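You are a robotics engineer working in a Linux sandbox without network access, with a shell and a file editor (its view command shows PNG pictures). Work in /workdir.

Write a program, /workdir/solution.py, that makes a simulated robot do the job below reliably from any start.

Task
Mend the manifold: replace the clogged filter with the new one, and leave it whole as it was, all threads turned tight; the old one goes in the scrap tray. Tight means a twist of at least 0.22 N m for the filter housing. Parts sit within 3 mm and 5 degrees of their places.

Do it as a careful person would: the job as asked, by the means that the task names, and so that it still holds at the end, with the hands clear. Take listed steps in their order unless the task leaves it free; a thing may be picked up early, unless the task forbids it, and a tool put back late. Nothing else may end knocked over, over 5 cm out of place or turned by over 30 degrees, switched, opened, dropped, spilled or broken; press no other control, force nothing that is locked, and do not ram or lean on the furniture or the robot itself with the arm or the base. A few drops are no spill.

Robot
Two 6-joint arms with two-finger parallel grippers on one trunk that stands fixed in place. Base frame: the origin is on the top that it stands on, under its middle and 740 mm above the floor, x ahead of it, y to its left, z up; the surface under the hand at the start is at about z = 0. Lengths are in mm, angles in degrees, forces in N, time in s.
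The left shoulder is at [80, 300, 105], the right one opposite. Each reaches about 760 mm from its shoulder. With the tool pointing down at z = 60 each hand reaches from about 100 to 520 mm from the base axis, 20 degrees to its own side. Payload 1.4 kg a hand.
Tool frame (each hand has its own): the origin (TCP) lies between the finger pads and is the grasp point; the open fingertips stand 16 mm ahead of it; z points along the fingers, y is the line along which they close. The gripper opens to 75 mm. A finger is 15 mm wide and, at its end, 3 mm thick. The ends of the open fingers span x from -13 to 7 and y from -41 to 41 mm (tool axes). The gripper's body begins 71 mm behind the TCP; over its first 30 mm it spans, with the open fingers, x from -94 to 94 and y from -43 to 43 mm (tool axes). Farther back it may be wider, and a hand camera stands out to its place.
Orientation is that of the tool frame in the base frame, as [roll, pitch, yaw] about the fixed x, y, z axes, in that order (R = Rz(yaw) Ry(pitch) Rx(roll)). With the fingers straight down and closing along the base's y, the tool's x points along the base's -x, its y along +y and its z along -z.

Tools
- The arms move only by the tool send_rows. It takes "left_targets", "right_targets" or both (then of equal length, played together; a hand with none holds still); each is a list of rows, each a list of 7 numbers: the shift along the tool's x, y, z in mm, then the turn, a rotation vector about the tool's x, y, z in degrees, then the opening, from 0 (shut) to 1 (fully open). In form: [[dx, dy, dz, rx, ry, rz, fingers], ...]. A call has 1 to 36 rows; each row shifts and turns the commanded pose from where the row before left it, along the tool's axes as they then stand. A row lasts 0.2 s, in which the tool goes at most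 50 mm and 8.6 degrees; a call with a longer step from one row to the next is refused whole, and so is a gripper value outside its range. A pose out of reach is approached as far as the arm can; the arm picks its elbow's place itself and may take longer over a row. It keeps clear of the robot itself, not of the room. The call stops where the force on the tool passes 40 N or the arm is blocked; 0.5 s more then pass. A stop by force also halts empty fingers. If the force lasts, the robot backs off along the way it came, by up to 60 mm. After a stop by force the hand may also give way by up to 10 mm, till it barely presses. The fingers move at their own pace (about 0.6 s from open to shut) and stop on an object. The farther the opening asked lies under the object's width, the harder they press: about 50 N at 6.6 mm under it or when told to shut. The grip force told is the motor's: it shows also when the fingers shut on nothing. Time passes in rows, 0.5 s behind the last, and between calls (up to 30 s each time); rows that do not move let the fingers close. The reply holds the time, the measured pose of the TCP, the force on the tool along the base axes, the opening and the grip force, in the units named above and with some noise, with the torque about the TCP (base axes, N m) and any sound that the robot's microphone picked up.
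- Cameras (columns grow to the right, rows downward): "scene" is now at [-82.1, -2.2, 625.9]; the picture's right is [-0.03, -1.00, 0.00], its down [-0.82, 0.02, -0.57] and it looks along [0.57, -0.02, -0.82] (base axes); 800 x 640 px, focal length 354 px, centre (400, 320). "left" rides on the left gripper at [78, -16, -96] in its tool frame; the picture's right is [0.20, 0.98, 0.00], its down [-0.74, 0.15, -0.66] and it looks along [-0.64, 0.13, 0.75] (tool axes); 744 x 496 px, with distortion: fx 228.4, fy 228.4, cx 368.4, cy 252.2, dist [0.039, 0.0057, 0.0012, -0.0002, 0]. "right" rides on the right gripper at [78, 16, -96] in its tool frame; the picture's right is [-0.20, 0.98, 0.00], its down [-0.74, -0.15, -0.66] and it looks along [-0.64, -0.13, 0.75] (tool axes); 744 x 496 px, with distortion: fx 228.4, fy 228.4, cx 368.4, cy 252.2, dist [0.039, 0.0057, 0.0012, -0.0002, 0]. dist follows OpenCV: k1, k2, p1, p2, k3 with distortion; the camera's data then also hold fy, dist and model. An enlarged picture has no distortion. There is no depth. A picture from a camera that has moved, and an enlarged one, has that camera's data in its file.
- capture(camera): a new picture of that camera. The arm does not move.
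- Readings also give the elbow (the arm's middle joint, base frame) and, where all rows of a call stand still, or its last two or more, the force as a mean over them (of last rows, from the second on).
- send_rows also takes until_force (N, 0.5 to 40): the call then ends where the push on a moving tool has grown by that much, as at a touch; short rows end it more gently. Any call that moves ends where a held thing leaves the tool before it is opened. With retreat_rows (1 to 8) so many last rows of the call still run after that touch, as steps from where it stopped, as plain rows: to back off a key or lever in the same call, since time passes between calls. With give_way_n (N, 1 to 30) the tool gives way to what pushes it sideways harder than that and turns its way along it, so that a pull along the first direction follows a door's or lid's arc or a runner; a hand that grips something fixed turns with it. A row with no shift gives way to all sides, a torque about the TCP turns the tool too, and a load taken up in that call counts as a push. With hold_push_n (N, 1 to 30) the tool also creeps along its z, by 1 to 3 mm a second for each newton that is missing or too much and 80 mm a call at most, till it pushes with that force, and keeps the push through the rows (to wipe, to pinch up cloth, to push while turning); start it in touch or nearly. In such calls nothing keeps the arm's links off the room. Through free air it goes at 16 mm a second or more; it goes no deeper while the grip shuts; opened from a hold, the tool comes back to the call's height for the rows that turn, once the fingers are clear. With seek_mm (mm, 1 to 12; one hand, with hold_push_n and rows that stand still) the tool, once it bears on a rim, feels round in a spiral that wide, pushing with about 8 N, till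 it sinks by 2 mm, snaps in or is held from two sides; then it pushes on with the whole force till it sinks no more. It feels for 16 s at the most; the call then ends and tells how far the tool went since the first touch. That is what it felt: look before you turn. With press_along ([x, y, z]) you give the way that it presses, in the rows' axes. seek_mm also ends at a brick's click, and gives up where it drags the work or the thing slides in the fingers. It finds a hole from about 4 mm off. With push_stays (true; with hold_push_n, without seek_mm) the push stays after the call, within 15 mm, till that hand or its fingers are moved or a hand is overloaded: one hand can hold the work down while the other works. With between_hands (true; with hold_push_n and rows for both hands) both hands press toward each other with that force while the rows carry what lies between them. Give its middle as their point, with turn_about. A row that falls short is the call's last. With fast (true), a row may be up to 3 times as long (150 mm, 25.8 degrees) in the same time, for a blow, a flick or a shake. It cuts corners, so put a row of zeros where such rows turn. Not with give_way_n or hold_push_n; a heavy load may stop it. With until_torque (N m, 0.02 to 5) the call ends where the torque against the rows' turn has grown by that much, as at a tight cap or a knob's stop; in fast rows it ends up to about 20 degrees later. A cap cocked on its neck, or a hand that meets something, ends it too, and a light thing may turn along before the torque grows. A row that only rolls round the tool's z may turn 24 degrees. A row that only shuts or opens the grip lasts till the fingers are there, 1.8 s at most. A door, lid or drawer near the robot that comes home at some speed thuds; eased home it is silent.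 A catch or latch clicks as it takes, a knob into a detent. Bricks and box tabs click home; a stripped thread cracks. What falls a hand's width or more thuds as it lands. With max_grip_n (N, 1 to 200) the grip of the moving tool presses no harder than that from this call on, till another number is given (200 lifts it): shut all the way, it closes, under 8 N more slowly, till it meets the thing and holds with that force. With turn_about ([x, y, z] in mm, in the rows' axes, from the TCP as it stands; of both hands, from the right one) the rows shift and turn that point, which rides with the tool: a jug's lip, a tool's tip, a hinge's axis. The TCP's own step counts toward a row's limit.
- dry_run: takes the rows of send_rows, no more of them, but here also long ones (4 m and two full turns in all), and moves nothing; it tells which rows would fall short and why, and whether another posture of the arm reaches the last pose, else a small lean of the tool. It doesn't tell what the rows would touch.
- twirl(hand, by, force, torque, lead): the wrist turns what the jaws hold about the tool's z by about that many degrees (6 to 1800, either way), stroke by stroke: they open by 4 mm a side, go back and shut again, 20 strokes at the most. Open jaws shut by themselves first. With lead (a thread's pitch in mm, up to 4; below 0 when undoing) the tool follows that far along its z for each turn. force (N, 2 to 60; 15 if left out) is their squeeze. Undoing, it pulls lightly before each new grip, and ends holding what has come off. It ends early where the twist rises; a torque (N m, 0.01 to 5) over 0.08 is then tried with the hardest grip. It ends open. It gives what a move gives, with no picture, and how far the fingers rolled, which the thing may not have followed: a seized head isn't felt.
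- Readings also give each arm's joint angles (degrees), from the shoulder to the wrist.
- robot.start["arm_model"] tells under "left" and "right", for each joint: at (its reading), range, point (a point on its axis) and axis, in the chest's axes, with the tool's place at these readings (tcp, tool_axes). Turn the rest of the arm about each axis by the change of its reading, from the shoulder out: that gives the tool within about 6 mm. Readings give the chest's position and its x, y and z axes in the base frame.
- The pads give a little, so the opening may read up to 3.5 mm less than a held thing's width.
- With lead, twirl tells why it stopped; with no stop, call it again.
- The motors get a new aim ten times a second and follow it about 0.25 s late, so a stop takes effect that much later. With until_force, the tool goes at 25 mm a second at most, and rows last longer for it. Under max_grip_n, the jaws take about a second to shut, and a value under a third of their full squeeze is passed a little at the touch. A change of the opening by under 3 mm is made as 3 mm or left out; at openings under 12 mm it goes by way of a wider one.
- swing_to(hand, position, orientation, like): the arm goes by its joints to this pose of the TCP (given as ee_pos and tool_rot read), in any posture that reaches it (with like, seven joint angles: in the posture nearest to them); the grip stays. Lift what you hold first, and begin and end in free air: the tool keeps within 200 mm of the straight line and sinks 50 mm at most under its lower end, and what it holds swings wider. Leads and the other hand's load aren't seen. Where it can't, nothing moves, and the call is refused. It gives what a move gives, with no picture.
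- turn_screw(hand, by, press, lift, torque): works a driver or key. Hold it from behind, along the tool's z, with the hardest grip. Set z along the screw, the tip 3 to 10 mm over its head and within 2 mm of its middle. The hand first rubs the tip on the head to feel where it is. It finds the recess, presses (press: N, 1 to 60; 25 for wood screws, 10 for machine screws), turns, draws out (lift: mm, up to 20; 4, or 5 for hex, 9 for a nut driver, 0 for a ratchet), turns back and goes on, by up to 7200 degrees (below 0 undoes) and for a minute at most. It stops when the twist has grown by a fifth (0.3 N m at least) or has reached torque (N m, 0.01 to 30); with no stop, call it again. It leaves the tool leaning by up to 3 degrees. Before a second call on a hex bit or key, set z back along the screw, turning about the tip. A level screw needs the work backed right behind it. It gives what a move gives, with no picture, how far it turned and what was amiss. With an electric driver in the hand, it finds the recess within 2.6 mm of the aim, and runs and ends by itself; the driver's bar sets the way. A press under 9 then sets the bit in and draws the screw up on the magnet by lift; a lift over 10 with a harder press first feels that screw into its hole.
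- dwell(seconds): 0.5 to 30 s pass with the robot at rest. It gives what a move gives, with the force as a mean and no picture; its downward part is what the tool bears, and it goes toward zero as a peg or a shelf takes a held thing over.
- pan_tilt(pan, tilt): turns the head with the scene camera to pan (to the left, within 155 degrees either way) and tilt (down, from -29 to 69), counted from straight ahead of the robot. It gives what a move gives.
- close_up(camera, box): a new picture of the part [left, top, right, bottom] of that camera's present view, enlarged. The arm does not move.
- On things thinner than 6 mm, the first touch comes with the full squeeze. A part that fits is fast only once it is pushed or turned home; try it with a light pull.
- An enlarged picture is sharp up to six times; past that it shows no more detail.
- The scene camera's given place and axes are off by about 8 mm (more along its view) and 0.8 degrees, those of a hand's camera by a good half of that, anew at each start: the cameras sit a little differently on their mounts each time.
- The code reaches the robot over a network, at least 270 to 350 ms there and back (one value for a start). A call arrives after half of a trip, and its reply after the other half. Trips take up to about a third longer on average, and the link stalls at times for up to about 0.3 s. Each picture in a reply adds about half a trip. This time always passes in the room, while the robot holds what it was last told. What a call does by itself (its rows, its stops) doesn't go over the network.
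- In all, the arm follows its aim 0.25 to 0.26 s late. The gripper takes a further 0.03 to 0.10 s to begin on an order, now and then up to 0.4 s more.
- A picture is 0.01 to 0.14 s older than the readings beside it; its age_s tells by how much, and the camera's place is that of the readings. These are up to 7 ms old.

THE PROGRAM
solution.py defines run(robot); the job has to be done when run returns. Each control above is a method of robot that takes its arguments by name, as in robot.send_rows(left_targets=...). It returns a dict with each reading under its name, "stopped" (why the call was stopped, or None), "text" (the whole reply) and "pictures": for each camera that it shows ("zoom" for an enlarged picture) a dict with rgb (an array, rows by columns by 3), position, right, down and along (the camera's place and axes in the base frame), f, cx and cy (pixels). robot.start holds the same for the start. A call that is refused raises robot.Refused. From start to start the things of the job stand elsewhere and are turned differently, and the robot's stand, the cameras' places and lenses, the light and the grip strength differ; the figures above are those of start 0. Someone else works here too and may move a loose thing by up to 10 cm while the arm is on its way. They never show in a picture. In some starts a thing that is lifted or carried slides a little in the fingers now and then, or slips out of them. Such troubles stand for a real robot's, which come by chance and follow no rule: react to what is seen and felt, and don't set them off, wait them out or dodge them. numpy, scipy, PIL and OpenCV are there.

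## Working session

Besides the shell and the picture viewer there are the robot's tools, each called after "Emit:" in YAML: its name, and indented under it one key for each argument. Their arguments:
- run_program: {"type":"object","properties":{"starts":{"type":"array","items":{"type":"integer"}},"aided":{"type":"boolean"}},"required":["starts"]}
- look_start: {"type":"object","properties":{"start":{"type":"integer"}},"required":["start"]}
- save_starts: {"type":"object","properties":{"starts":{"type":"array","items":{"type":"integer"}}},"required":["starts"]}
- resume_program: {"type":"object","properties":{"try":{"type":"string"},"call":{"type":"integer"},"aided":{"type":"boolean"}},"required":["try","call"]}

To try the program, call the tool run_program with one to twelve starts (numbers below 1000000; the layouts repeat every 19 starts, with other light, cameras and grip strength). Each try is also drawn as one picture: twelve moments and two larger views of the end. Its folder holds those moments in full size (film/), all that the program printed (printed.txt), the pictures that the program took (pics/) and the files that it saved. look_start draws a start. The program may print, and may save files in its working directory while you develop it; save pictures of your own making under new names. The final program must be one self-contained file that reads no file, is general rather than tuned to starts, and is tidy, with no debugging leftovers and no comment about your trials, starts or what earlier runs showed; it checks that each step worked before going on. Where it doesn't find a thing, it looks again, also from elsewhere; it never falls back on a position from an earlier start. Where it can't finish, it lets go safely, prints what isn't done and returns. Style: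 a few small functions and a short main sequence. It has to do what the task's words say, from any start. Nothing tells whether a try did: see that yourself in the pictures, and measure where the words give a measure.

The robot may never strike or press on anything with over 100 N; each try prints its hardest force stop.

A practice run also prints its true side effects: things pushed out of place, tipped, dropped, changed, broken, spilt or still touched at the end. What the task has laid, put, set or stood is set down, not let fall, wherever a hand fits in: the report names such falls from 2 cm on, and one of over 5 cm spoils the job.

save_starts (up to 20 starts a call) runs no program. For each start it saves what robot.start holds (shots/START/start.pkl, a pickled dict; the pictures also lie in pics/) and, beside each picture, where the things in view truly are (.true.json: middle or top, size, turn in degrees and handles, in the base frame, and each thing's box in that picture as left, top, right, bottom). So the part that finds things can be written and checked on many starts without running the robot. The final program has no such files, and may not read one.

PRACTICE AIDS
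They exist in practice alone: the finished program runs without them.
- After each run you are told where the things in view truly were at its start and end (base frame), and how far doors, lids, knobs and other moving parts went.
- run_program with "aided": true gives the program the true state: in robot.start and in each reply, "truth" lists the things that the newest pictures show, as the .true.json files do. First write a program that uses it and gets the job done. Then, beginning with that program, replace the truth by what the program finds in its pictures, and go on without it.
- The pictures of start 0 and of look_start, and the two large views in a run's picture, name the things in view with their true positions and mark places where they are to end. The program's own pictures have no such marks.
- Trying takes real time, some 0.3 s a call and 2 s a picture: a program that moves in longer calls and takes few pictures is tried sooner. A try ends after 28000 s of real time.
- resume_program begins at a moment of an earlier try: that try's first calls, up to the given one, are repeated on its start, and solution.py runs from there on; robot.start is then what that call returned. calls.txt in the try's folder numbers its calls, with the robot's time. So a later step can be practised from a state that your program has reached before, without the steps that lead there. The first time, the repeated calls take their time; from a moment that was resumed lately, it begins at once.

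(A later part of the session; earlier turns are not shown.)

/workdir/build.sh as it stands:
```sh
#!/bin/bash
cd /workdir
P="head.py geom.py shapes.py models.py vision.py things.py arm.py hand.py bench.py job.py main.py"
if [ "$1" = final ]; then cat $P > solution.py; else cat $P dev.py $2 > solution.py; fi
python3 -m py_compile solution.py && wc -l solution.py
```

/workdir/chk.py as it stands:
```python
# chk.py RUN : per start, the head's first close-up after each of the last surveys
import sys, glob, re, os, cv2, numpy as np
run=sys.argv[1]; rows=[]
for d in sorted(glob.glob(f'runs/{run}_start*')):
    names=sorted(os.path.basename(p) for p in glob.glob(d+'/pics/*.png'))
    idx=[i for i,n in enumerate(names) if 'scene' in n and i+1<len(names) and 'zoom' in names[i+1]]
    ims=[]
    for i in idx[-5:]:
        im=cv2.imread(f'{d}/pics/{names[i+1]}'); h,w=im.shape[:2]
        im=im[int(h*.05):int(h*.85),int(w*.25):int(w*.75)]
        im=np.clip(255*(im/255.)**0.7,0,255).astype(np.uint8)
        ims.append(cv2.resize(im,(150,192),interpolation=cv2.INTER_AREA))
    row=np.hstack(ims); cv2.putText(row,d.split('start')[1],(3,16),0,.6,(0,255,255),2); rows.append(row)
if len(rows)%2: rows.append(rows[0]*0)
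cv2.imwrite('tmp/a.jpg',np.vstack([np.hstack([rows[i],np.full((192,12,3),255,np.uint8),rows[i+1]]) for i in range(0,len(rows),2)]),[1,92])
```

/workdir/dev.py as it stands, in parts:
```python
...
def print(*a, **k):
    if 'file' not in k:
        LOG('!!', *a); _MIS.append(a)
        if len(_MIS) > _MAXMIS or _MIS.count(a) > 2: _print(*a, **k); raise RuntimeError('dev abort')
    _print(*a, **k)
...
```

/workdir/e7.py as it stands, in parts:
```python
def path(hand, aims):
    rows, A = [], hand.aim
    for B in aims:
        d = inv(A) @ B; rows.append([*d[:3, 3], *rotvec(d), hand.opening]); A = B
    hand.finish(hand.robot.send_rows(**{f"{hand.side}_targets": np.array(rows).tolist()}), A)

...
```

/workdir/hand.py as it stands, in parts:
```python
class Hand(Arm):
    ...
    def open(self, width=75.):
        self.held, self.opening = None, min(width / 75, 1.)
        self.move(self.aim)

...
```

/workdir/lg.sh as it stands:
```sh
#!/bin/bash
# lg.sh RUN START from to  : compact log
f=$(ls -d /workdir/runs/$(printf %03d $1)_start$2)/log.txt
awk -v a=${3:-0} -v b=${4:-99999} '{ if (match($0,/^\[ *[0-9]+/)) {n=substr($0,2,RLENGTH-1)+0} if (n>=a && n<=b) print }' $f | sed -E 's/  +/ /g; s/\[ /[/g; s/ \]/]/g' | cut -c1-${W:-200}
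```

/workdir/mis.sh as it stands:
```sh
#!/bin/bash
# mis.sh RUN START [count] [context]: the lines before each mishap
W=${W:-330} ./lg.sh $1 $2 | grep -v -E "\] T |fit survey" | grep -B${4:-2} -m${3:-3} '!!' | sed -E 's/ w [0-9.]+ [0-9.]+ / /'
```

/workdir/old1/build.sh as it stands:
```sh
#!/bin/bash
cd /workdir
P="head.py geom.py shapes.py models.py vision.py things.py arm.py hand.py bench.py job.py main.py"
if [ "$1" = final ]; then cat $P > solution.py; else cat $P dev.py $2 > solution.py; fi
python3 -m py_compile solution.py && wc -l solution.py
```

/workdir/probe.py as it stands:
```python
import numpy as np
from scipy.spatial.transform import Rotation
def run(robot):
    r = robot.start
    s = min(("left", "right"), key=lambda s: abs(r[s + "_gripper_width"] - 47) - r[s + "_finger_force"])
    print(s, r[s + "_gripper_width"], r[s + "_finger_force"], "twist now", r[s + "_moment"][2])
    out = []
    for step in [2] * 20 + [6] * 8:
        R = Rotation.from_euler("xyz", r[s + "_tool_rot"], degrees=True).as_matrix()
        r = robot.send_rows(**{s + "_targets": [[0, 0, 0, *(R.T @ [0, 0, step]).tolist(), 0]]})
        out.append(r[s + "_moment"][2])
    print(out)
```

```bash
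cd /workdir; for s in 233 242; do echo "== $s"; W=210 ./lg.sh 53 $s | grep -B5 -A9 -m1 '!!' | sed -E 's/ w [0-9.]+ [0-9.]+ / /'; done; echo == 241; W=260 ./mis.sh 53 241 1 2
```

```text
== 233
[258 484.8] close_in/go_over/travel l [318.3 376.6 87.5] e [0.1 0.1 3.5] [-0.3 -0.3 0.] F [0.3 0.5 0.5] M [-1 5 -3] 
[259 486.0] take/close_in/open l [318.3 376.3 86.3] e [0.1 -0.2 2.3] [-0.2 -0.3 -0.2] F [-0.1 -0.7 0.4] M [-4 5 0] 
[260 486.0] T filsto[413,461,11]y9t0
[260 486.0] fit close_in/check_rest/see stopper q=0.45 d=35 [366.8 389.6 71.3] moved [46.4 7.2 45.8] axis [52. -23.8 3.5]
[260 486.0] fit close_in/check_rest/see stopper q=0.55 d=45 [368. 378.3 95.1] moved [47.7 -4.1 69.5] axis [14.7 -50. 23.8]
[260 486.0] !! Looking again: the stopper rests otherwise than it seemed.
[260 486.0] == survey ['new'] unsure stopper held [None, None]
[261 513.3] clear_hands/go_over/travel l [261.5 440.7 216.2] e [0.7 0.1 -3.8] [-0.2 0.4 0.3] F [-0.1 -1.6 -1.3] M [1 -4 0] 
[263 513.3] fit survey/find mani q=0.71 d=42 [165.6 -68.5 114.6] moved [7. -1.5 -14.4] axis [0.4 0.2 57.3]
[263 513.3] fit survey filter q=0.93 d=12 [167.7 -68.9 81.1] moved [9. -1.9 -18.9] axis [0.7 -0.2 57.3]
[263 513.3] fit survey stopper q=0.22 d=12 [159.6 -70.8 137.] moved [0.9 -3.8 0.5] axis [-0.6 0.4 57.3]
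[264 513.3] fit survey/find tray q=0.89 d=42 [272.8 139. 2.6] moved [7. 2.8 -11.9] axis [2.9 0.1 57.2]
[265 513.3] fit survey/find stopper q=0.40 d=42 [391. 425.8 41.1] moved [56.8 24.8 28.4] axis [14.2 -50. 24.2]
[266 513.3] fit survey/find stopper q=0.81 d=42 [437.5 462.2 -13.] moved [17.5 14.2 -23.5] axis [-2. -0.8 57.3]
[267 513.3] fit survey/find housing q=0.78 d=42 [346.1 -111. 41.5] moved [7.9 -2. -10.5] axis [-0.5 0.1 57.3]
== 242
[273 546.2] close_in/go_over/travel l [354.8 -44.5 72.1] e [1.5 3.9 -2.7] [0.9 0.2 0.8] F [3.2 -2.1 1.1] M [6 0 7] 
[274 547.3] take/close_in/open l [354.1 -45.6 71.8] e [0.8 2.8 -3.] [0.7 0.3 0.4] F [0.6 -0.6 0.1] M [4 -4 4] 
[275 547.3] T filsto[357,17,11]y-167t0
[275 547.3] fit close_in/check_rest/see stopper q=0.31 d=35 [334.1 -38.8 69.5] moved [-17.1 15.5 53.2] axis [43.3 19.7 31.9]
[275 547.3] fit close_in/check_rest/see stopper q=0.60 d=45 [390.4 -62. 63.4] moved [39.2 -7.8 47.1] axis [-54.3 -2.5 -18.3]
[275 547.3] !! Looking again: the stopper rests otherwise than it seemed.
[275 547.3] == survey ['new'] unsure stopper held [None, None]
[276 571.2] clear_hands/go_over/travel l [355.2 -45.1 163.7] e [1.9 3.3 1.] [-0.2 -0.5 0.3] F [-3.7 3.1 -3.1] M [2 -1 2] 
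[277 576.6] clear_hands/go_over/travel l [260. 439.6 221.3] e [-0.6 -0.9 1.3] [-0.3 0.1 -0.9] F [-0.4 -0.3 -0.6] M [-2 -1 -2] 
[279 576.6] fit survey/find mani q=0.78 d=42 [247.3 39.5 126.5] moved [1.8 0.1 -2.5] axis [0.2 -0.1 57.3]
[279 576.6] fit survey filter q=0.95 d=12 [249.2 39.8 94.6] moved [3.6 0.5 -5.4] axis [0.3 -0.3 57.3]
[279 576.6] fit survey stopper q=0.28 d=12 [249. 39.6 138.] moved [3.4 0.3 1.5] axis [5. 0.5 57.1]
[280 576.6] fit survey/find tray q=0.86 d=42 [234. 249.9 5.9] moved [4.4 3.5 -8.6] axis [1.7 -1.6 57.3]
[281 576.6] fit survey/find stopper q=0.45 d=42 [387.5 -18.7 48.] moved [42.5 27.2 32.3] axis [-45.7 -1.1 -34.5]
[282 576.6] fit survey/find stopper q=0.83 d=42 [357.1 19.4 4.2] moved [-2.9 -0.6 -6.3] axis [-1.1 -0.2 57.3]
== 241
[346 584.6] fit take/see_held/see housing q=0.82 d=5 [339.4 -435.4 90.1] moved [1.7 0.1 0.6] axis [1.3 2.9 57.2]
[347 587.3] put_on/go_over/travel r [342.3 -436.8 221.] e [-0.2 0.1 -33.4] [-0.1 -0.4 0.1] F [-1.3 1.2 -2.3] M [2 -2 -3] ['stopped in row 5 (right hand): the held thing left the tool; the commanded pose is now the measured one']
[347 587.3] !! Looking again: the housing slipped out of the fingers.
```

```bash
cd /workdir && python3 - <<'EOF'
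import glob,re,numpy as np
for run in ('038','053'):
    q={}; big=0; n=0
    for f in glob.glob(f'runs/{run}_start*/log.txt'):
        last={}
        for l in open(f):
            m=re.match(r'\[ *(\d+).*fit \S*see_held/see (\w+) q=([\d.]+)',l)
            if m: last[m[1],m[2]]=max(last.get((m[1],m[2]),0),float(m[3]))
        for (c,k),v in last.items(): q.setdefault(k,[]).append(v)
    print(run,{k:(len(v),np.percentile(v,[0,5,50]).round(2).tolist()) for k,v in sorted(q.items())})
EOF
```

```text
038 {'filter': (121, [0.45, 0.66, 0.88]), 'housing': (146, [0.6, 0.66, 0.79]), 'stopper': (147, [0.57, 0.64, 0.78])}
053 {'filter': (108, [0.47, 0.63, 0.9]), 'housing': (139, [0.62, 0.65, 0.8]), 'stopper': (137, [0.57, 0.67, 0.77])}
```

```bash
cd /workdir && ./build.sh final && cp solution.py data/sol054_final.py && awk 'length>120' solution.py | wc -l && grep -cE "pickle|truth|LOG|imwrite" solution.py; diff data/sol039_final.py solution.py
```

```text
1278 solution.py
0
0
568c568
<     aim: the commanded pose; grip: the held part's pose in the tool's frame;
---
>     aim: the commanded pose; grip, first_grip: the held part's pose in the tool's frame, now and as it was taken;
575c575,576
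<         self.robot, self.side, self.opening, self.held, self.grip = robot, side, 1., None, None
---
>         self.robot, self.side, self.opening = robot, side, 1.
>         self.held, self.grip, self.first_grip = None, None, None
684c685
<         self.held = part
---
>         self.held, self.first_grip = part, self.grip
716,719c717,720
<     def see_held(self, view=None, covers=()):
<         """Renews the pose of the held part in the fingers, where it may have slid down."""
<         guesses = [nudged(self.pose @ self.grip, -slid * UP) for slid in range(0, 45, 11)]
<         T = self.see(self.held, guesses, 5, view, covers)
---
>     def see_held(self, view=None, covers=(), room=np.inf):
>         """Renews the pose of the held part in the fingers, where it may have slid down as far as there is room."""
>         guesses = [nudged(self.pose @ self.grip, -slid * UP) for slid in range(0, 45, 11) if slid <= max(room, 0)]
>         T = self.see(self.held, guesses + [self.pose @ self.first_grip], 5, view, covers)
1065,1067c1066,1069
<     points = np.r_[apply(M, corners(POST + BODY[1:2])), apply(hand.pose @ hand.grip, corners(hand.held.model))]
<     view = hand.view(points, doubt + 5)
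<     hand.see_held(view, placed(cover(bench.manifold.model), M) if doubt < 10 else ())
---
>     part, P = hand.held, hand.pose @ hand.grip
>     view = hand.view(np.r_[apply(M, corners(POST + BODY[1:2])), apply(P, corners(part.model))], doubt + 5)
>     covers = placed(cover(bench.manifold.model), M) if doubt < 10 else ()
>     hand.see_held(view, covers, room=(inv(M) @ P)[2, 3] - part.seat + doubt)
```

Emit:
run_program:
  starts: [244,245,246,247,248,249,250,251,252,253,254,255]
  aided: false

```text
start 244: the program ran to its end; ended at 962 s after 577 calls; force stops 0; side effects: none; picture: runs/054_start244/film.png
truly, at the start (base frame, mm): sprayer manifold middle [273.0, 22.0, 61.0], turned -73.0 degrees; new filter middle [372.0, -220.0, 13.0], turned -82.0 degrees; filter housing middle [273.0, 22.0, 104.0], turned -73.0 degrees; scrap tray inside top [244.0, 232.0, 4.0], turned -110.0 degrees; sprayer parts board middle [241.0, -273.0, 12.0], turned -84.0 degrees; scrap tray middle [244.0, 232.0, 15.0], turned -110.0 degrees; sprayer leaflet middle [523.0, 125.0, 133.0], turned -83.0 degrees
truly, at the end (base frame, mm): sprayer manifold middle [273.0, 22.0, 61.0], turned -73.0 degrees; filter housing middle [273.0, 22.0, 104.0], turned -93.0 degrees; clogged filter middle [251.0, 218.0, 17.0], turned 173.0 degrees; scrap tray inside top [244.0, 232.0, 4.0], turned -110.0 degrees; sprayer parts board middle [239.0, -274.0, 12.0], turned -84.0 degrees; scrap tray middle [244.0, 232.0, 15.0], turned -110.0 degrees; laser level switch middle [320.0, -820.0, 147.0], turned to -10.0 degrees (shut -10.0, open 10.0); laser level middle [320.0, -820.0, 95.0], turned 90.0 degrees; sprayer leaflet middle [523.0, 125.0, 133.0],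 turned -83.0 degrees
truly, parts that move: laser level switch turns from -10 (shut) to 10 (open) degrees: -10 at the start, -10 to -10 on the way, -10 at the end; pendulum lock turns from -10 (shut) to 10 (open) degrees: -10 at the start, -10 to -10 on the way, -10 at the end
The manifold is mended.

start 245: the program ran to its end; ended at 801 s after 473 calls; force stops 0; side effects: none; picture: runs/054_start245/film.png
truly, at the start (base frame, mm): sprayer manifold middle [277.0, -17.0, 61.0], turned -101.0 degrees; new filter middle [346.0, -197.0, 44.0], turned 78.0 degrees; filter housing middle [277.0, -17.0, 104.0], turned -101.0 degrees; scrap tray inside top [221.0, 211.0, 4.0], turned -114.0 degrees; sprayer parts board middle [250.0, -243.0, 12.0], turned -88.0 degrees; sprayer leaflet middle [505.0, 123.0, 133.0], turned -83.0 degrees; scrap tray middle [221.0, 211.0, 15.0], turned -114.0 degrees
truly, at the end (base frame, mm): sprayer manifold middle [277.0, -17.0, 61.0], turned -101.0 degrees; filter housing middle [277.0, -17.0, 104.0], turned -90.0 degrees; clogged filter middle [225.0, 227.0, 17.0], turned 148.0 degrees; scrap tray inside top [221.0, 211.0, 4.0], turned -114.0 degrees; sprayer parts board middle [250.0, -243.0, 12.0], turned -88.0 degrees; scrap tray middle [221.0, 211.0, 15.0], turned -114.0 degrees; laser level switch middle [320.0, -820.0, 147.0], turned to -10.0 degrees (shut -10.0, open 10.0); laser level middle [320.0, -820.0, 95.0], turned 90.0 degrees; sprayer leaflet middle [505.0, 123.0, 133.0], turned -83.0 degrees
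truly, parts that move: laser level switch turns from -10 (shut) to 10 (open) degrees: -10 at the start, -10 to -10 on the way, -10 at the end; pendulum lock turns from -10 (shut) to 10 (open) degrees: -10 at the start, -10 to -10 on the way, -10 at the end
The manifold is mended.

start 246: the program ran to its end; ended at 813 s after 469 calls; force stops 0; side effects: none; picture: runs/054_start246/film.png
truly, at the start (base frame, mm): sprayer manifold middle [211.0, 31.0, 61.0], turned -76.0 degrees; new filter middle [250.0, -218.0, 44.0], turned -72.0 degrees; filter housing middle [211.0, 31.0, 104.0], turned -76.0 degrees; scrap tray inside top [263.0, 310.0, 4.0], turned -101.0 degrees; sprayer parts board middle [284.0, -277.0, 12.0], turned -101.0 degrees; scrap tray middle [263.0, 310.0, 15.0], turned -101.0 degrees; sprayer leaflet middle [522.0, 80.0, 133.0], turned -97.0 degrees
truly, at the end (base frame, mm): sprayer manifold middle [212.0, 31.0, 61.0], turned -75.0 degrees; filter housing middle [212.0, 31.0, 104.0], turned -31.0 degrees; clogged filter middle [261.0, 308.0, 17.0], turned 16.0 degrees; scrap tray inside top [263.0, 310.0, 4.0], turned -101.0 degrees; scrap tray middle [263.0, 310.0, 15.0], turned -101.0 degrees; sprayer parts board middle [284.0, -277.0, 12.0], turned -101.0 degrees; laser level switch middle [320.0, -820.0, 147.0], turned to -10.0 degrees (shut -10.0, open 10.0); laser level middle [320.0, -820.0, 95.0], turned 90.0 degrees
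truly, parts that move: laser level switch turns from -10 (shut) to 10 (open) degrees: -10 at the start, -10 to -10 on the way, -10 at the end
The manifold is mended.

start 247: the program ran to its end; ended at 836 s after 499 calls; force stops 0; side effects: none; picture: runs/054_start247/film.png
truly, at the start (base frame, mm): sprayer manifold middle [260.0, -93.0, 61.0], turned -114.0 degrees; new filter middle [286.0, -231.0, 44.0], turned -134.0 degrees; filter housing middle [260.0, -93.0, 104.0], turned -114.0 degrees; scrap tray inside top [282.0, 189.0, 4.0], turned -62.0 degrees; sprayer leaflet middle [502.0, -183.0, 133.0], turned -88.0 degrees; sprayer parts board middle [262.0, -326.0, 12.0], turned -80.0 degrees; scrap tray middle [282.0, 189.0, 15.0], turned -62.0 degrees
truly, at the end (base frame, mm): sprayer manifold middle [260.0, -93.0, 61.0], turned -114.0 degrees; filter housing middle [260.0, -93.0, 104.0], turned -82.0 degrees; clogged filter middle [268.0, 202.0, 17.0], turned 151.0 degrees; scrap tray inside top [274.0, 195.0, 4.0], turned -63.0 degrees; sprayer parts board middle [262.0, -326.0, 12.0], turned -80.0 degrees; scrap tray middle [274.0, 195.0, 15.0], turned -63.0 degrees; sprayer leaflet middle [502.0, -183.0, 133.0], turned -88.0 degrees
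The manifold is mended.

start 248: the program ran to its end; ended at 962 s after 576 calls; force stops 0; side effects: none; picture: runs/054_start248/film.png
truly, at the start (base frame, mm): sprayer manifold middle [285.0, 37.0, 61.0], turned -78.0 degrees; new filter middle [287.0, -186.0, 44.0], turned 151.0 degrees; filter housing middle [285.0, 37.0, 104.0], turned -78.0 degrees; scrap tray inside top [259.0, 319.0, 4.0], turned -61.0 degrees; sprayer parts board middle [273.0, -275.0, 12.0], turned -79.0 degrees; scrap tray middle [259.0, 319.0, 15.0], turned -61.0 degrees; sprayer leaflet middle [526.0, -34.0, 133.0], turned -89.0 degrees
truly, at the end (base frame, mm): sprayer manifold middle [285.0, 37.0, 61.0], turned -78.0 degrees; filter housing middle [285.0, 37.0, 104.0], turned -101.0 degrees; clogged filter middle [256.0, 332.0, 17.0], turned -179.0 degrees; scrap tray inside top [259.0, 319.0, 4.0], turned -61.0 degrees; scrap tray middle [259.0, 319.0, 15.0], turned -61.0 degrees; sprayer parts board middle [273.0, -275.0, 12.0], turned -79.0 degrees; laser level switch middle [320.0, -820.0, 147.0], turned to -10.0 degrees (shut -10.0, open 10.0); laser level middle [320.0, -820.0, 95.0], turned 90.0 degrees
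truly, parts that move: pendulum lock turns from -10 (shut) to 10 (open) degrees: -10 at the start, -10 to -10 on the way, -10 at the end; laser level switch turns from -10 (shut) to 10 (open) degrees: -10 at the start, -10 to -10 on the way, -10 at the end
The manifold is mended.

start 249: the program ran to its end; ended at 835 s after 495 calls; force stops 0; side effects: none; picture: runs/054_start249/film.png
truly, at the start (base frame, mm): sprayer manifold middle [337.0, 93.0, 61.0], turned -149.0 degrees; new filter middle [290.0, -265.0, 44.0], turned -154.0 degrees; filter housing middle [337.0, 93.0, 104.0], turned -149.0 degrees; scrap tray inside top [310.0, 329.0, 4.0], turned -66.0 degrees; scrap tray middle [310.0, 329.0, 15.0], turned -66.0 degrees; sprayer parts board middle [272.0, -213.0, 12.0], turned -105.0 degrees; sprayer leaflet middle [573.0, 110.0, 133.0], turned -96.0 degrees
truly, at the end (base frame, mm): sprayer manifold middle [337.0, 94.0, 61.0], turned -150.0 degrees; filter housing middle [337.0, 94.0, 104.0], turned -119.0 degrees; clogged filter middle [333.0, 315.0, 17.0], turned 21.0 degrees; scrap tray inside top [310.0, 329.0, 4.0], turned -66.0 degrees; scrap tray middle [310.0, 329.0, 15.0], turned -66.0 degrees; sprayer parts board middle [272.0, -213.0, 12.0], turned -105.0 degrees; laser level switch middle [370.0, -770.0, 147.0], turned to -10.0 degrees (shut -10.0, open 10.0); laser level middle [370.0, -770.0, 95.0], turned 90.0 degrees
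truly, parts that move: pendulum lock turns from -10 (shut) to 10 (open) degrees: -10 at the start, -10 to -10 on the way, -10 at the end; laser level switch turns from -10 (shut) to 10 (open) degrees: -10 at the start, -10 to -10 on the way, -10 at the end
The manifold is mended.

start 250: the program ran to its end; ended at 855 s after 505 calls; force stops 0; side effects: none; picture: runs/054_start250/film.png
truly, at the start (base frame, mm): sprayer manifold middle [326.0, -27.0, 61.0], turned -81.0 degrees; new filter middle [336.0, -238.0, 44.0], turned 118.0 degrees; filter housing middle [326.0, -27.0, 104.0], turned -81.0 degrees; scrap tray inside top [274.0, 265.0, 4.0], turned -79.0 degrees; sprayer parts board middle [318.0, -305.0, 12.0], turned -103.0 degrees; scrap tray middle [274.0, 265.0, 15.0], turned -79.0 degrees; sprayer leaflet middle [581.0, -23.0, 133.0], turned -83.0 degrees
truly, at the end (base frame, mm): sprayer manifold middle [326.0, -27.0, 61.0], turned -81.0 degrees; filter housing middle [326.0, -27.0, 104.0], turned -106.0 degrees; clogged filter middle [268.0, 254.0, 17.0], turned -2.0 degrees; scrap tray inside top [274.0, 265.0, 4.0], turned -79.0 degrees; sprayer parts board middle [318.0, -305.0, 12.0], turned -103.0 degrees; scrap tray middle [274.0, 265.0, 15.0], turned -79.0 degrees; laser level switch middle [370.0, -870.0, 147.0], turned to -10.0 degrees (shut -10.0, open 10.0)
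truly, parts that move: laser level switch turns from -10 (shut) to 10 (open) degrees: -10 at the start, -10 to -10 on the way, -10 at the end
The manifold is mended.

start 251: the program ran to its end; ended at 939 s after 551 calls; force stops 0; side effects: none; picture: runs/054_start251/film.png
truly, at the start (base frame, mm): sprayer manifold middle [270.0, 34.0, 61.0], turned -94.0 degrees; new filter middle [234.0, -292.0, 44.0], turned 39.0 degrees; filter housing middle [270.0, 34.0, 104.0], turned -94.0 degrees; scrap tray inside top [254.0, 243.0, 4.0], turned -102.0 degrees; sprayer parts board middle [267.0, -320.0, 12.0], turned -74.0 degrees; scrap tray middle [254.0, 243.0, 15.0], turned -102.0 degrees; sprayer leaflet middle [477.0, 36.0, 133.0], turned -91.0 degrees
truly, at the end (base frame, mm): sprayer manifold middle [270.0, 34.0, 61.0], turned -94.0 degrees; filter housing middle [270.0, 34.0, 104.0], turned -90.0 degrees; clogged filter middle [249.0, 229.0, 17.0], turned -10.0 degrees; scrap tray inside top [254.0, 243.0, 4.0], turned -102.0 degrees; sprayer parts board middle [267.0, -320.0, 12.0], turned -74.0 degrees; scrap tray middle [254.0, 243.0, 15.0], turned -102.0 degrees; laser level switch middle [270.0, -870.0, 147.0], turned to -10.0 degrees (shut -10.0, open 10.0); laser level middle [270.0, -870.0, 95.0], turned 90.0 degrees
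truly, parts that move: pendulum lock turns from -10 (shut) to 10 (open) degrees: -10 at the start, -10 to -10 on the way, -10 at the end; laser level switch turns from -10 (shut) to 10 (open) degrees: -10 at the start, -10 to -10 on the way, -10 at the end
Looking again: the new filter slipped out of the fingers.
The manifold is mended.

start 252: the program ran to its end; ended at 944 s after 595 calls; force stops 0; side effects: none; picture: runs/054_start252/film.png
truly, at the start (base frame, mm): sprayer manifold middle [154.0, -64.0, 61.0], turned -65.0 degrees; new filter middle [293.0, -298.0, 44.0], turned 149.0 degrees; filter housing middle [154.0, -64.0, 104.0], turned -65.0 degrees; scrap tray inside top [260.0, 144.0, 4.0], turned -82.0 degrees; sprayer parts board middle [295.0, -353.0, 12.0], turned -97.0 degrees; scrap tray middle [260.0, 144.0, 15.0], turned -82.0 degrees; sprayer leaflet middle [494.0, 22.0, 133.0], turned -87.0 degrees
truly, at the end (base frame, mm): sprayer manifold middle [153.0, -67.0, 61.0], turned -66.0 degrees; filter housing middle [153.0, -67.0, 104.0], turned -14.0 degrees; clogged filter middle [267.0, 141.0, 17.0], turned -53.0 degrees; scrap tray inside top [260.0, 144.0, 4.0], turned -82.0 degrees; sprayer parts board middle [295.0, -353.0, 12.0], turned -97.0 degrees; scrap tray middle [260.0, 144.0, 15.0], turned -82.0 degrees
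The manifold is mended.

start 253: the program ran to its end; ended at 879 s after 510 calls; force stops 0; side effects: none; picture: runs/054_start253/film.png
truly, at the start (base frame, mm): sprayer manifold middle [315.0, 9.0, 61.0], turned -133.0 degrees; new filter middle [296.0, -256.0, 44.0], turned 159.0 degrees; filter housing middle [315.0, 9.0, 104.0], turned -133.0 degrees; scrap tray inside top [378.0, 243.0, 4.0], turned -95.0 degrees; scrap tray middle [378.0, 243.0, 15.0], turned -95.0 degrees; sprayer parts board middle [308.0, -266.0, 12.0], turned -126.0 degrees; sprayer leaflet middle [587.0, -104.0, 133.0], turned -92.0 degrees
truly, at the end (base frame, mm): sprayer manifold middle [315.0, 9.0, 61.0], turned -133.0 degrees; filter housing middle [315.0, 9.0, 104.0], turned -164.0 degrees; clogged filter middle [379.0, 258.0, 17.0], turned 164.0 degrees; scrap tray inside top [378.0, 243.0, 4.0], turned -95.0 degrees; sprayer parts board middle [308.0, -266.0, 12.0], turned -126.0 degrees; scrap tray middle [378.0, 243.0, 15.0], turned -95.0 degrees
The manifold is mended.

start 254: the program ran to its end; ended at 819 s after 493 calls; force stops 0; side effects: none; picture: runs/054_start254/film.png
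truly, at the start (base frame, mm): sprayer manifold middle [187.0, 30.0, 61.0], turned -106.0 degrees; new filter middle [267.0, -147.0, 44.0], turned -99.0 degrees; filter housing middle [187.0, 30.0, 104.0], turned -106.0 degrees; scrap tray inside top [243.0, 359.0, 4.0], turned -95.0 degrees; scrap tray middle [243.0, 359.0, 15.0], turned -95.0 degrees; sprayer parts board middle [255.0, -215.0, 12.0], turned -72.0 degrees; sprayer leaflet middle [517.0, 56.0, 133.0], turned -96.0 degrees
truly, at the end (base frame, mm): sprayer manifold middle [187.0, 30.0, 61.0], turned -106.0 degrees; filter housing middle [187.0, 30.0, 104.0], turned -56.0 degrees; clogged filter middle [234.0, 356.0, 17.0], turned 21.0 degrees; scrap tray inside top [245.0, 360.0, 4.0], turned -96.0 degrees; scrap tray middle [245.0, 360.0, 15.0], turned -96.0 degrees; sprayer parts board middle [255.0, -215.0, 12.0], turned -72.0 degrees; laser level switch middle [320.0, -770.0, 147.0], turned to -10.0 degrees (shut -10.0, open 10.0); laser level middle [320.0, -770.0, 95.0], turned 90.0 degrees
truly, parts that move: laser level switch turns from -10 (shut) to 10 (open) degrees: -10 at the start, -10 to -10 on the way, -10 at the end; pendulum lock turns from -10 (shut) to 10 (open) degrees: -10 at the start, -10 to -10 on the way, -10 at the end
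The manifold is mended.

start 255: the program ran to its end; ended at 1386 s after 830 calls; force stops 0; side effects: none; picture: runs/054_start255/film.png
truly, at the start (base frame, mm): sprayer manifold middle [188.0, -11.0, 61.0], turned -114.0 degrees; new filter middle [425.0, -247.0, 13.0], turned -94.0 degrees; filter housing middle [188.0, -11.0, 104.0], turned -114.0 degrees; scrap tray inside top [374.0, 225.0, 4.0], turned -68.0 degrees; scrap tray middle [374.0, 225.0, 15.0], turned -68.0 degrees; sprayer parts board middle [279.0, -285.0, 12.0], turned -93.0 degrees; sprayer leaflet middle [587.0, 4.0, 133.0], turned -93.0 degrees
truly, at the end (base frame, mm): sprayer manifold middle [188.0, -11.0, 61.0], turned -114.0 degrees; filter housing middle [188.0, -11.0, 104.0], turned -93.0 degrees; clogged filter middle [376.0, 210.0, 17.0], turned -2.0 degrees; scrap tray inside top [374.0, 225.0, 4.0], turned -68.0 degrees; sprayer parts board middle [276.0, -271.0, 12.0], turned -92.0 degrees; scrap tray middle [374.0, 225.0, 15.0], turned -68.0 degrees
Looking again: the new filter slipped out of the fingers.
Looking again: the right hand was held up.
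Looking again: the right hand was held up.
The manifold is mended.
```

```bash
cd /workdir && python3 chk.py 054; for s in 251 255; do echo $s $(grep capture runs/054_start$s/calls.txt | awk '{printf "%s(%ds) ", $1, $2}'); done; python3 - <<'EOF'
import glob,os,cv2,numpy as np
d='runs/054_start255/pics/'
n=sorted(os.path.basename(p) for p in glob.glob(d+'*_scene.png'))[4:-3]; print(n)
ims=[cv2.resize(cv2.imread(d+x)[150:400,330:700],(444,300),interpolation=cv2.INTER_CUBIC) for x in n]
for im,x in zip(ims,n): cv2.putText(im,x,(4,18),0,.6,(0,255,255),2)
while len(ims)%3: ims.append(ims[0]*0)
cv2.imwrite('tmp/b.jpg',np.vstack([np.hstack(ims[j:j+3]) for j in range(0,len(ims),3)]))
EOF
```

```text
251 7(10s) 113(266s) 155(327s) 195(386s) 217(420s) 279(504s) 354(606s) 456(735s) 549(936s)
255 7(9s) 116(246s) 158(317s) 191(377s) 235(438s) 282(505s) 306(537s) 353(601s) 379(639s) 406(677s) 455(747s) 506(820s) 559(911s) 644(1023s) 734(1181s) 828(1382s)
['224_scene.png', '270_scene.png', '319_scene.png', '344_scene.png', '393_scene.png', '420_scene.png', '448_scene.png', '498_scene.png', '550_scene.png', '604_scene.png']
```

View /workdir/tmp/a.jpg

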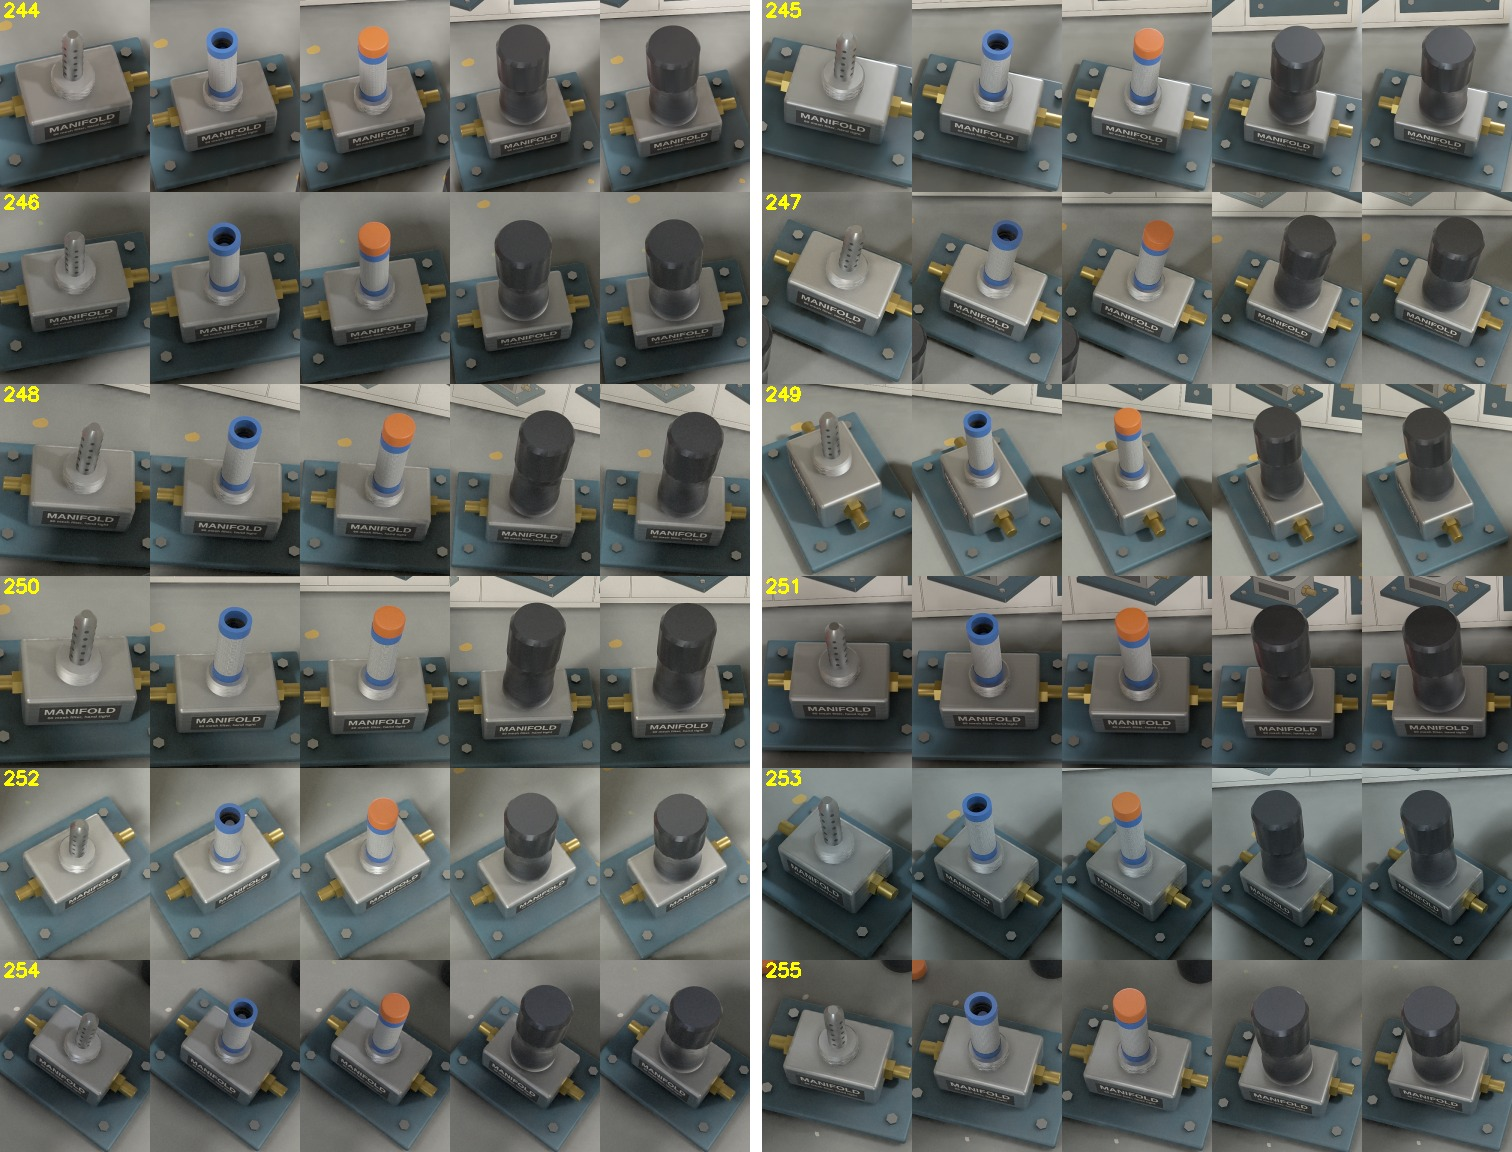

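View /workdir/tmp/b.jpg

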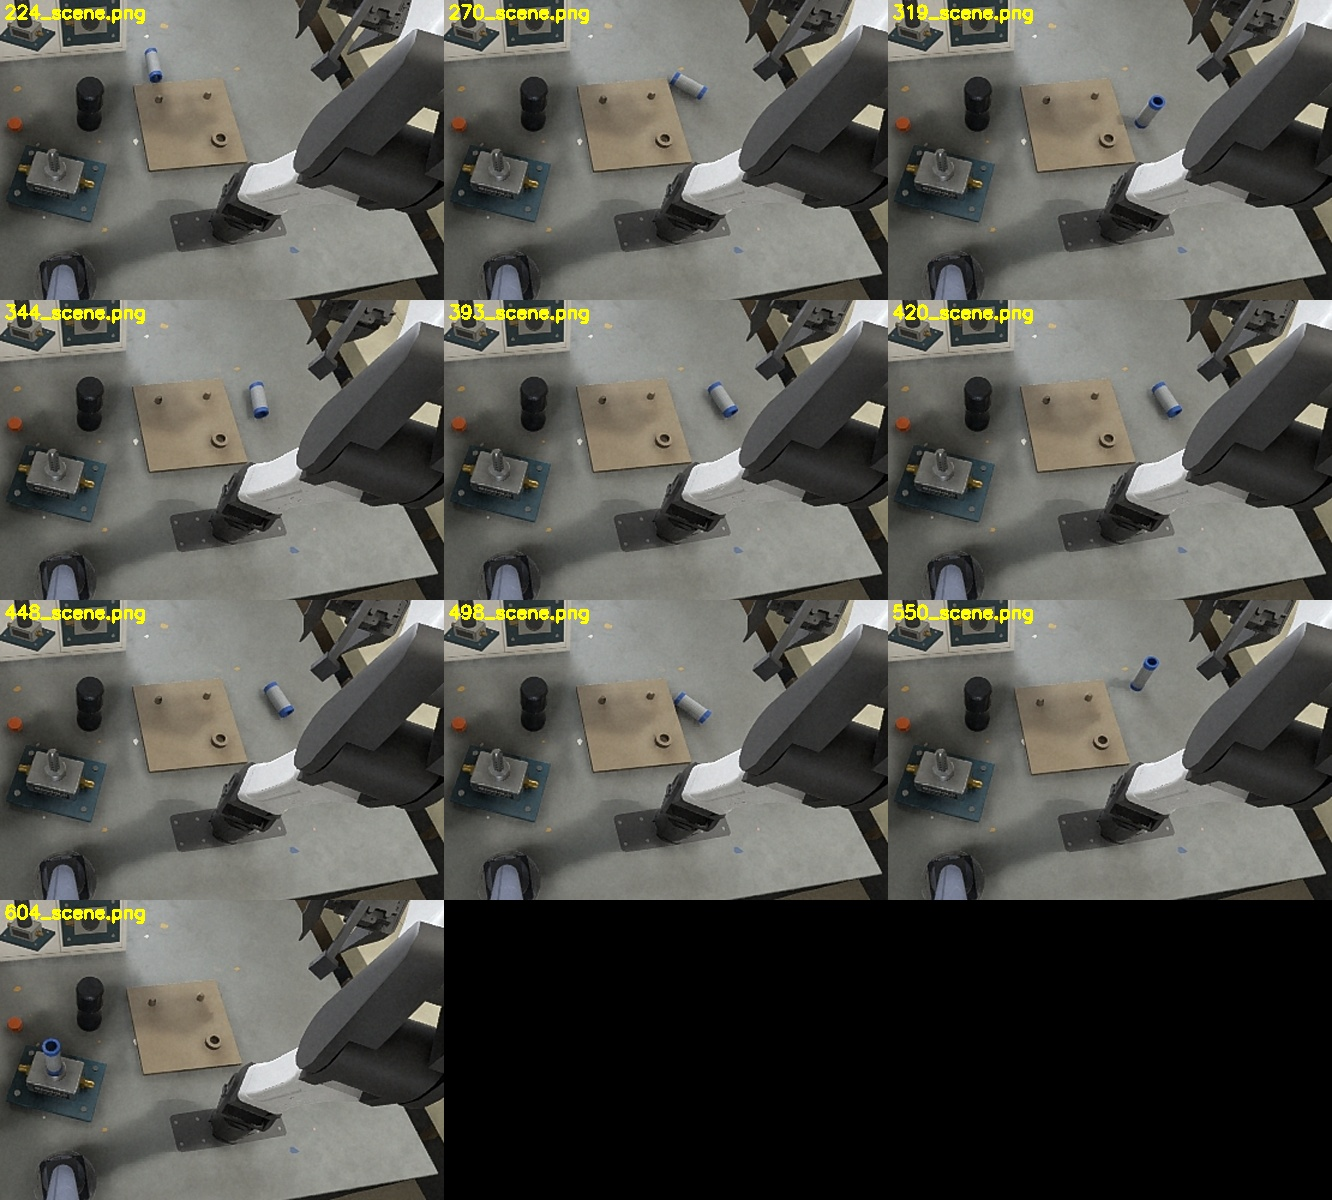

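```bash
cd /workdir && cp probe.py solution.py; for s in 245 252 255; do echo $s $(tail -9 runs/054_start$s/calls.txt | awk '{printf "%s:%s ", $1, substr($4,1,5)}'); done
```

```text
245 465:send_ 466:send_ 467:send_ 468:close 469:send_ 470:send_ 471:captu 472:close 473:close
252 587:send_ 588:send_ 589:send_ 590:close 591:send_ 592:send_ 593:captu 594:close 595:close
255 822:send_ 823:send_ 824:send_ 825:close 826:send_ 827:send_ 828:captu 829:close 830:close
```

Emit:
resume_program:
  try: "054_start245"
  call: 466

```text
start 245: the program ran to its end; ended at 819 s after 28 calls; force stops 0; side effects: spray bowl is still touched; picture: runs/055_start245/film.png
truly, at the start (base frame, mm): sprayer manifold middle [277.0, -17.0, 61.0], turned -101.0 degrees; new filter middle [346.0, -197.0, 44.0], turned 78.0 degrees; filter housing middle [277.0, -17.0, 104.0], turned -101.0 degrees; scrap tray inside top [221.0, 211.0, 4.0], turned -114.0 degrees; sprayer parts board middle [250.0, -243.0, 12.0], turned -88.0 degrees; sprayer leaflet middle [505.0, 123.0, 133.0], turned -83.0 degrees; scrap tray middle [221.0, 211.0, 15.0], turned -114.0 degrees
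truly, at the end (base frame, mm): sprayer manifold middle [277.0, -17.0, 61.0], turned -101.0 degrees; filter housing middle [277.0, -17.0, 105.0], turned -2.0 degrees; clogged filter middle [225.0, 227.0, 17.0], turned 148.0 degrees; scrap tray inside top [221.0, 211.0, 4.0], turned -114.0 degrees; sprayer parts board middle [250.0, -243.0, 12.0], turned -88.0 degrees; scrap tray middle [221.0, 211.0, 15.0], turned -114.0 degrees; sprayer leaflet middle [505.0, 123.0, 133.0], turned -83.0 degrees
right 48.1 54.2 twist now 0.28
[-0.17, -0.41, -0.4, -0.38, -0.42, -0.37, -0.36, -0.29, -0.27, -0.26, -0.19, -0.21, -0.19, -0.1, -0.1, -0.06, -0.04, -0.05, -0.02, -0.08, -0.06, -0.06, -0.08, -0.06, -0.09, -0.08, -0.07, -0.1]
```

Emit:
resume_program:
  try: "054_start252"
  call: 588

```text
start 252: the program ran to its end; ended at 961 s after 28 calls; force stops 0; side effects: spray bowl is still touched; picture: runs/056_start252/film.png
truly, at the start (base frame, mm): sprayer manifold middle [154.0, -64.0, 61.0], turned -65.0 degrees; new filter middle [293.0, -298.0, 44.0], turned 149.0 degrees; filter housing middle [154.0, -64.0, 104.0], turned -65.0 degrees; scrap tray inside top [260.0, 144.0, 4.0], turned -82.0 degrees; sprayer parts board middle [295.0, -353.0, 12.0], turned -97.0 degrees; scrap tray middle [260.0, 144.0, 15.0], turned -82.0 degrees; sprayer leaflet middle [494.0, 22.0, 133.0], turned -87.0 degrees
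truly, at the end (base frame, mm): sprayer manifold middle [152.0, -68.0, 61.0], turned -66.0 degrees; filter housing middle [152.0, -68.0, 105.0], turned 45.0 degrees; clogged filter middle [267.0, 141.0, 17.0], turned -53.0 degrees; scrap tray inside top [260.0, 144.0, 4.0], turned -82.0 degrees; scrap tray middle [260.0, 144.0, 15.0], turned -82.0 degrees; sprayer parts board middle [295.0, -353.0, 12.0], turned -97.0 degrees; sprayer leaflet middle [494.0, 22.0, 133.0], turned -87.0 degrees
right 48.4 58.0 twist now 0.16
[-0.27, -0.4, -0.38, -0.44, -0.47, -0.38, -0.36, -0.31, -0.32, -0.27, -0.27, -0.27, -0.23, -0.19, -0.19, -0.1, -0.05, -0.11, -0.1, -0.13, -0.12, -0.1, -0.09, -0.11, -0.09, -0.12, -0.11, -0.11]
```

Emit:
resume_program:
  try: "054_start255"
  call: 823

```text
start 255: the program ran to its end; ended at 1403 s after 28 calls; force stops 0; side effects: spray bowl is still touched; picture: runs/057_start255/film.png
truly, at the start (base frame, mm): sprayer manifold middle [188.0, -11.0, 61.0], turned -114.0 degrees; new filter middle [425.0, -247.0, 13.0], turned -94.0 degrees; filter housing middle [188.0, -11.0, 104.0], turned -114.0 degrees; scrap tray inside top [374.0, 225.0, 4.0], turned -68.0 degrees; scrap tray middle [374.0, 225.0, 15.0], turned -68.0 degrees; sprayer parts board middle [279.0, -285.0, 12.0], turned -93.0 degrees; sprayer leaflet middle [587.0, 4.0, 133.0], turned -93.0 degrees
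truly, at the end (base frame, mm): sprayer manifold middle [188.0, -11.0, 61.0], turned -114.0 degrees; filter housing middle [188.0, -11.0, 105.0], turned -20.0 degrees; scrap tray inside top [374.0, 225.0, 4.0], turned -68.0 degrees; sprayer parts board middle [276.0, -271.0, 12.0], turned -92.0 degrees; scrap tray middle [374.0, 225.0, 15.0], turned -68.0 degrees; sprayer leaflet middle [587.0, 4.0, 133.0], turned -93.0 degrees
truly, parts that move: laser level switch turns from -10 (shut) to 10 (open) degrees: -10 at the start, -10 to -10 on the way, -10 at the end
left 48.4 49.9 twist now -0.05
[-0.17, -0.41, -0.35, -0.4, -0.48, -0.43, -0.36, -0.28, -0.3, -0.26, -0.29, -0.23, -0.16, -0.12, -0.06, -0.07, -0.06, -0.03, -0.07, -0.03, -0.04, -0.07, -0.03, -0.04, 0.03, -0.09, -0.09, -0.04]
```

```bash
cd /workdir && cp data/sol054_final.py solution.py && cmp solution.py runs/054_start255/solution.py && echo "identical to the file of the last unaided batch" && python3 -m py_compile solution.py && wc -l solution.py && tail -9 solution.py
```

```text
identical to the file of the last unaided batch
1278 solution.py

def run(robot):
    bench = Bench(robot)
    try:
        bench.get_ready()
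        mend(bench)
        print("The manifold is mended.")
    except (Stuck, Mishap, robot.Refused) as why:
        give_up(bench, why)
```

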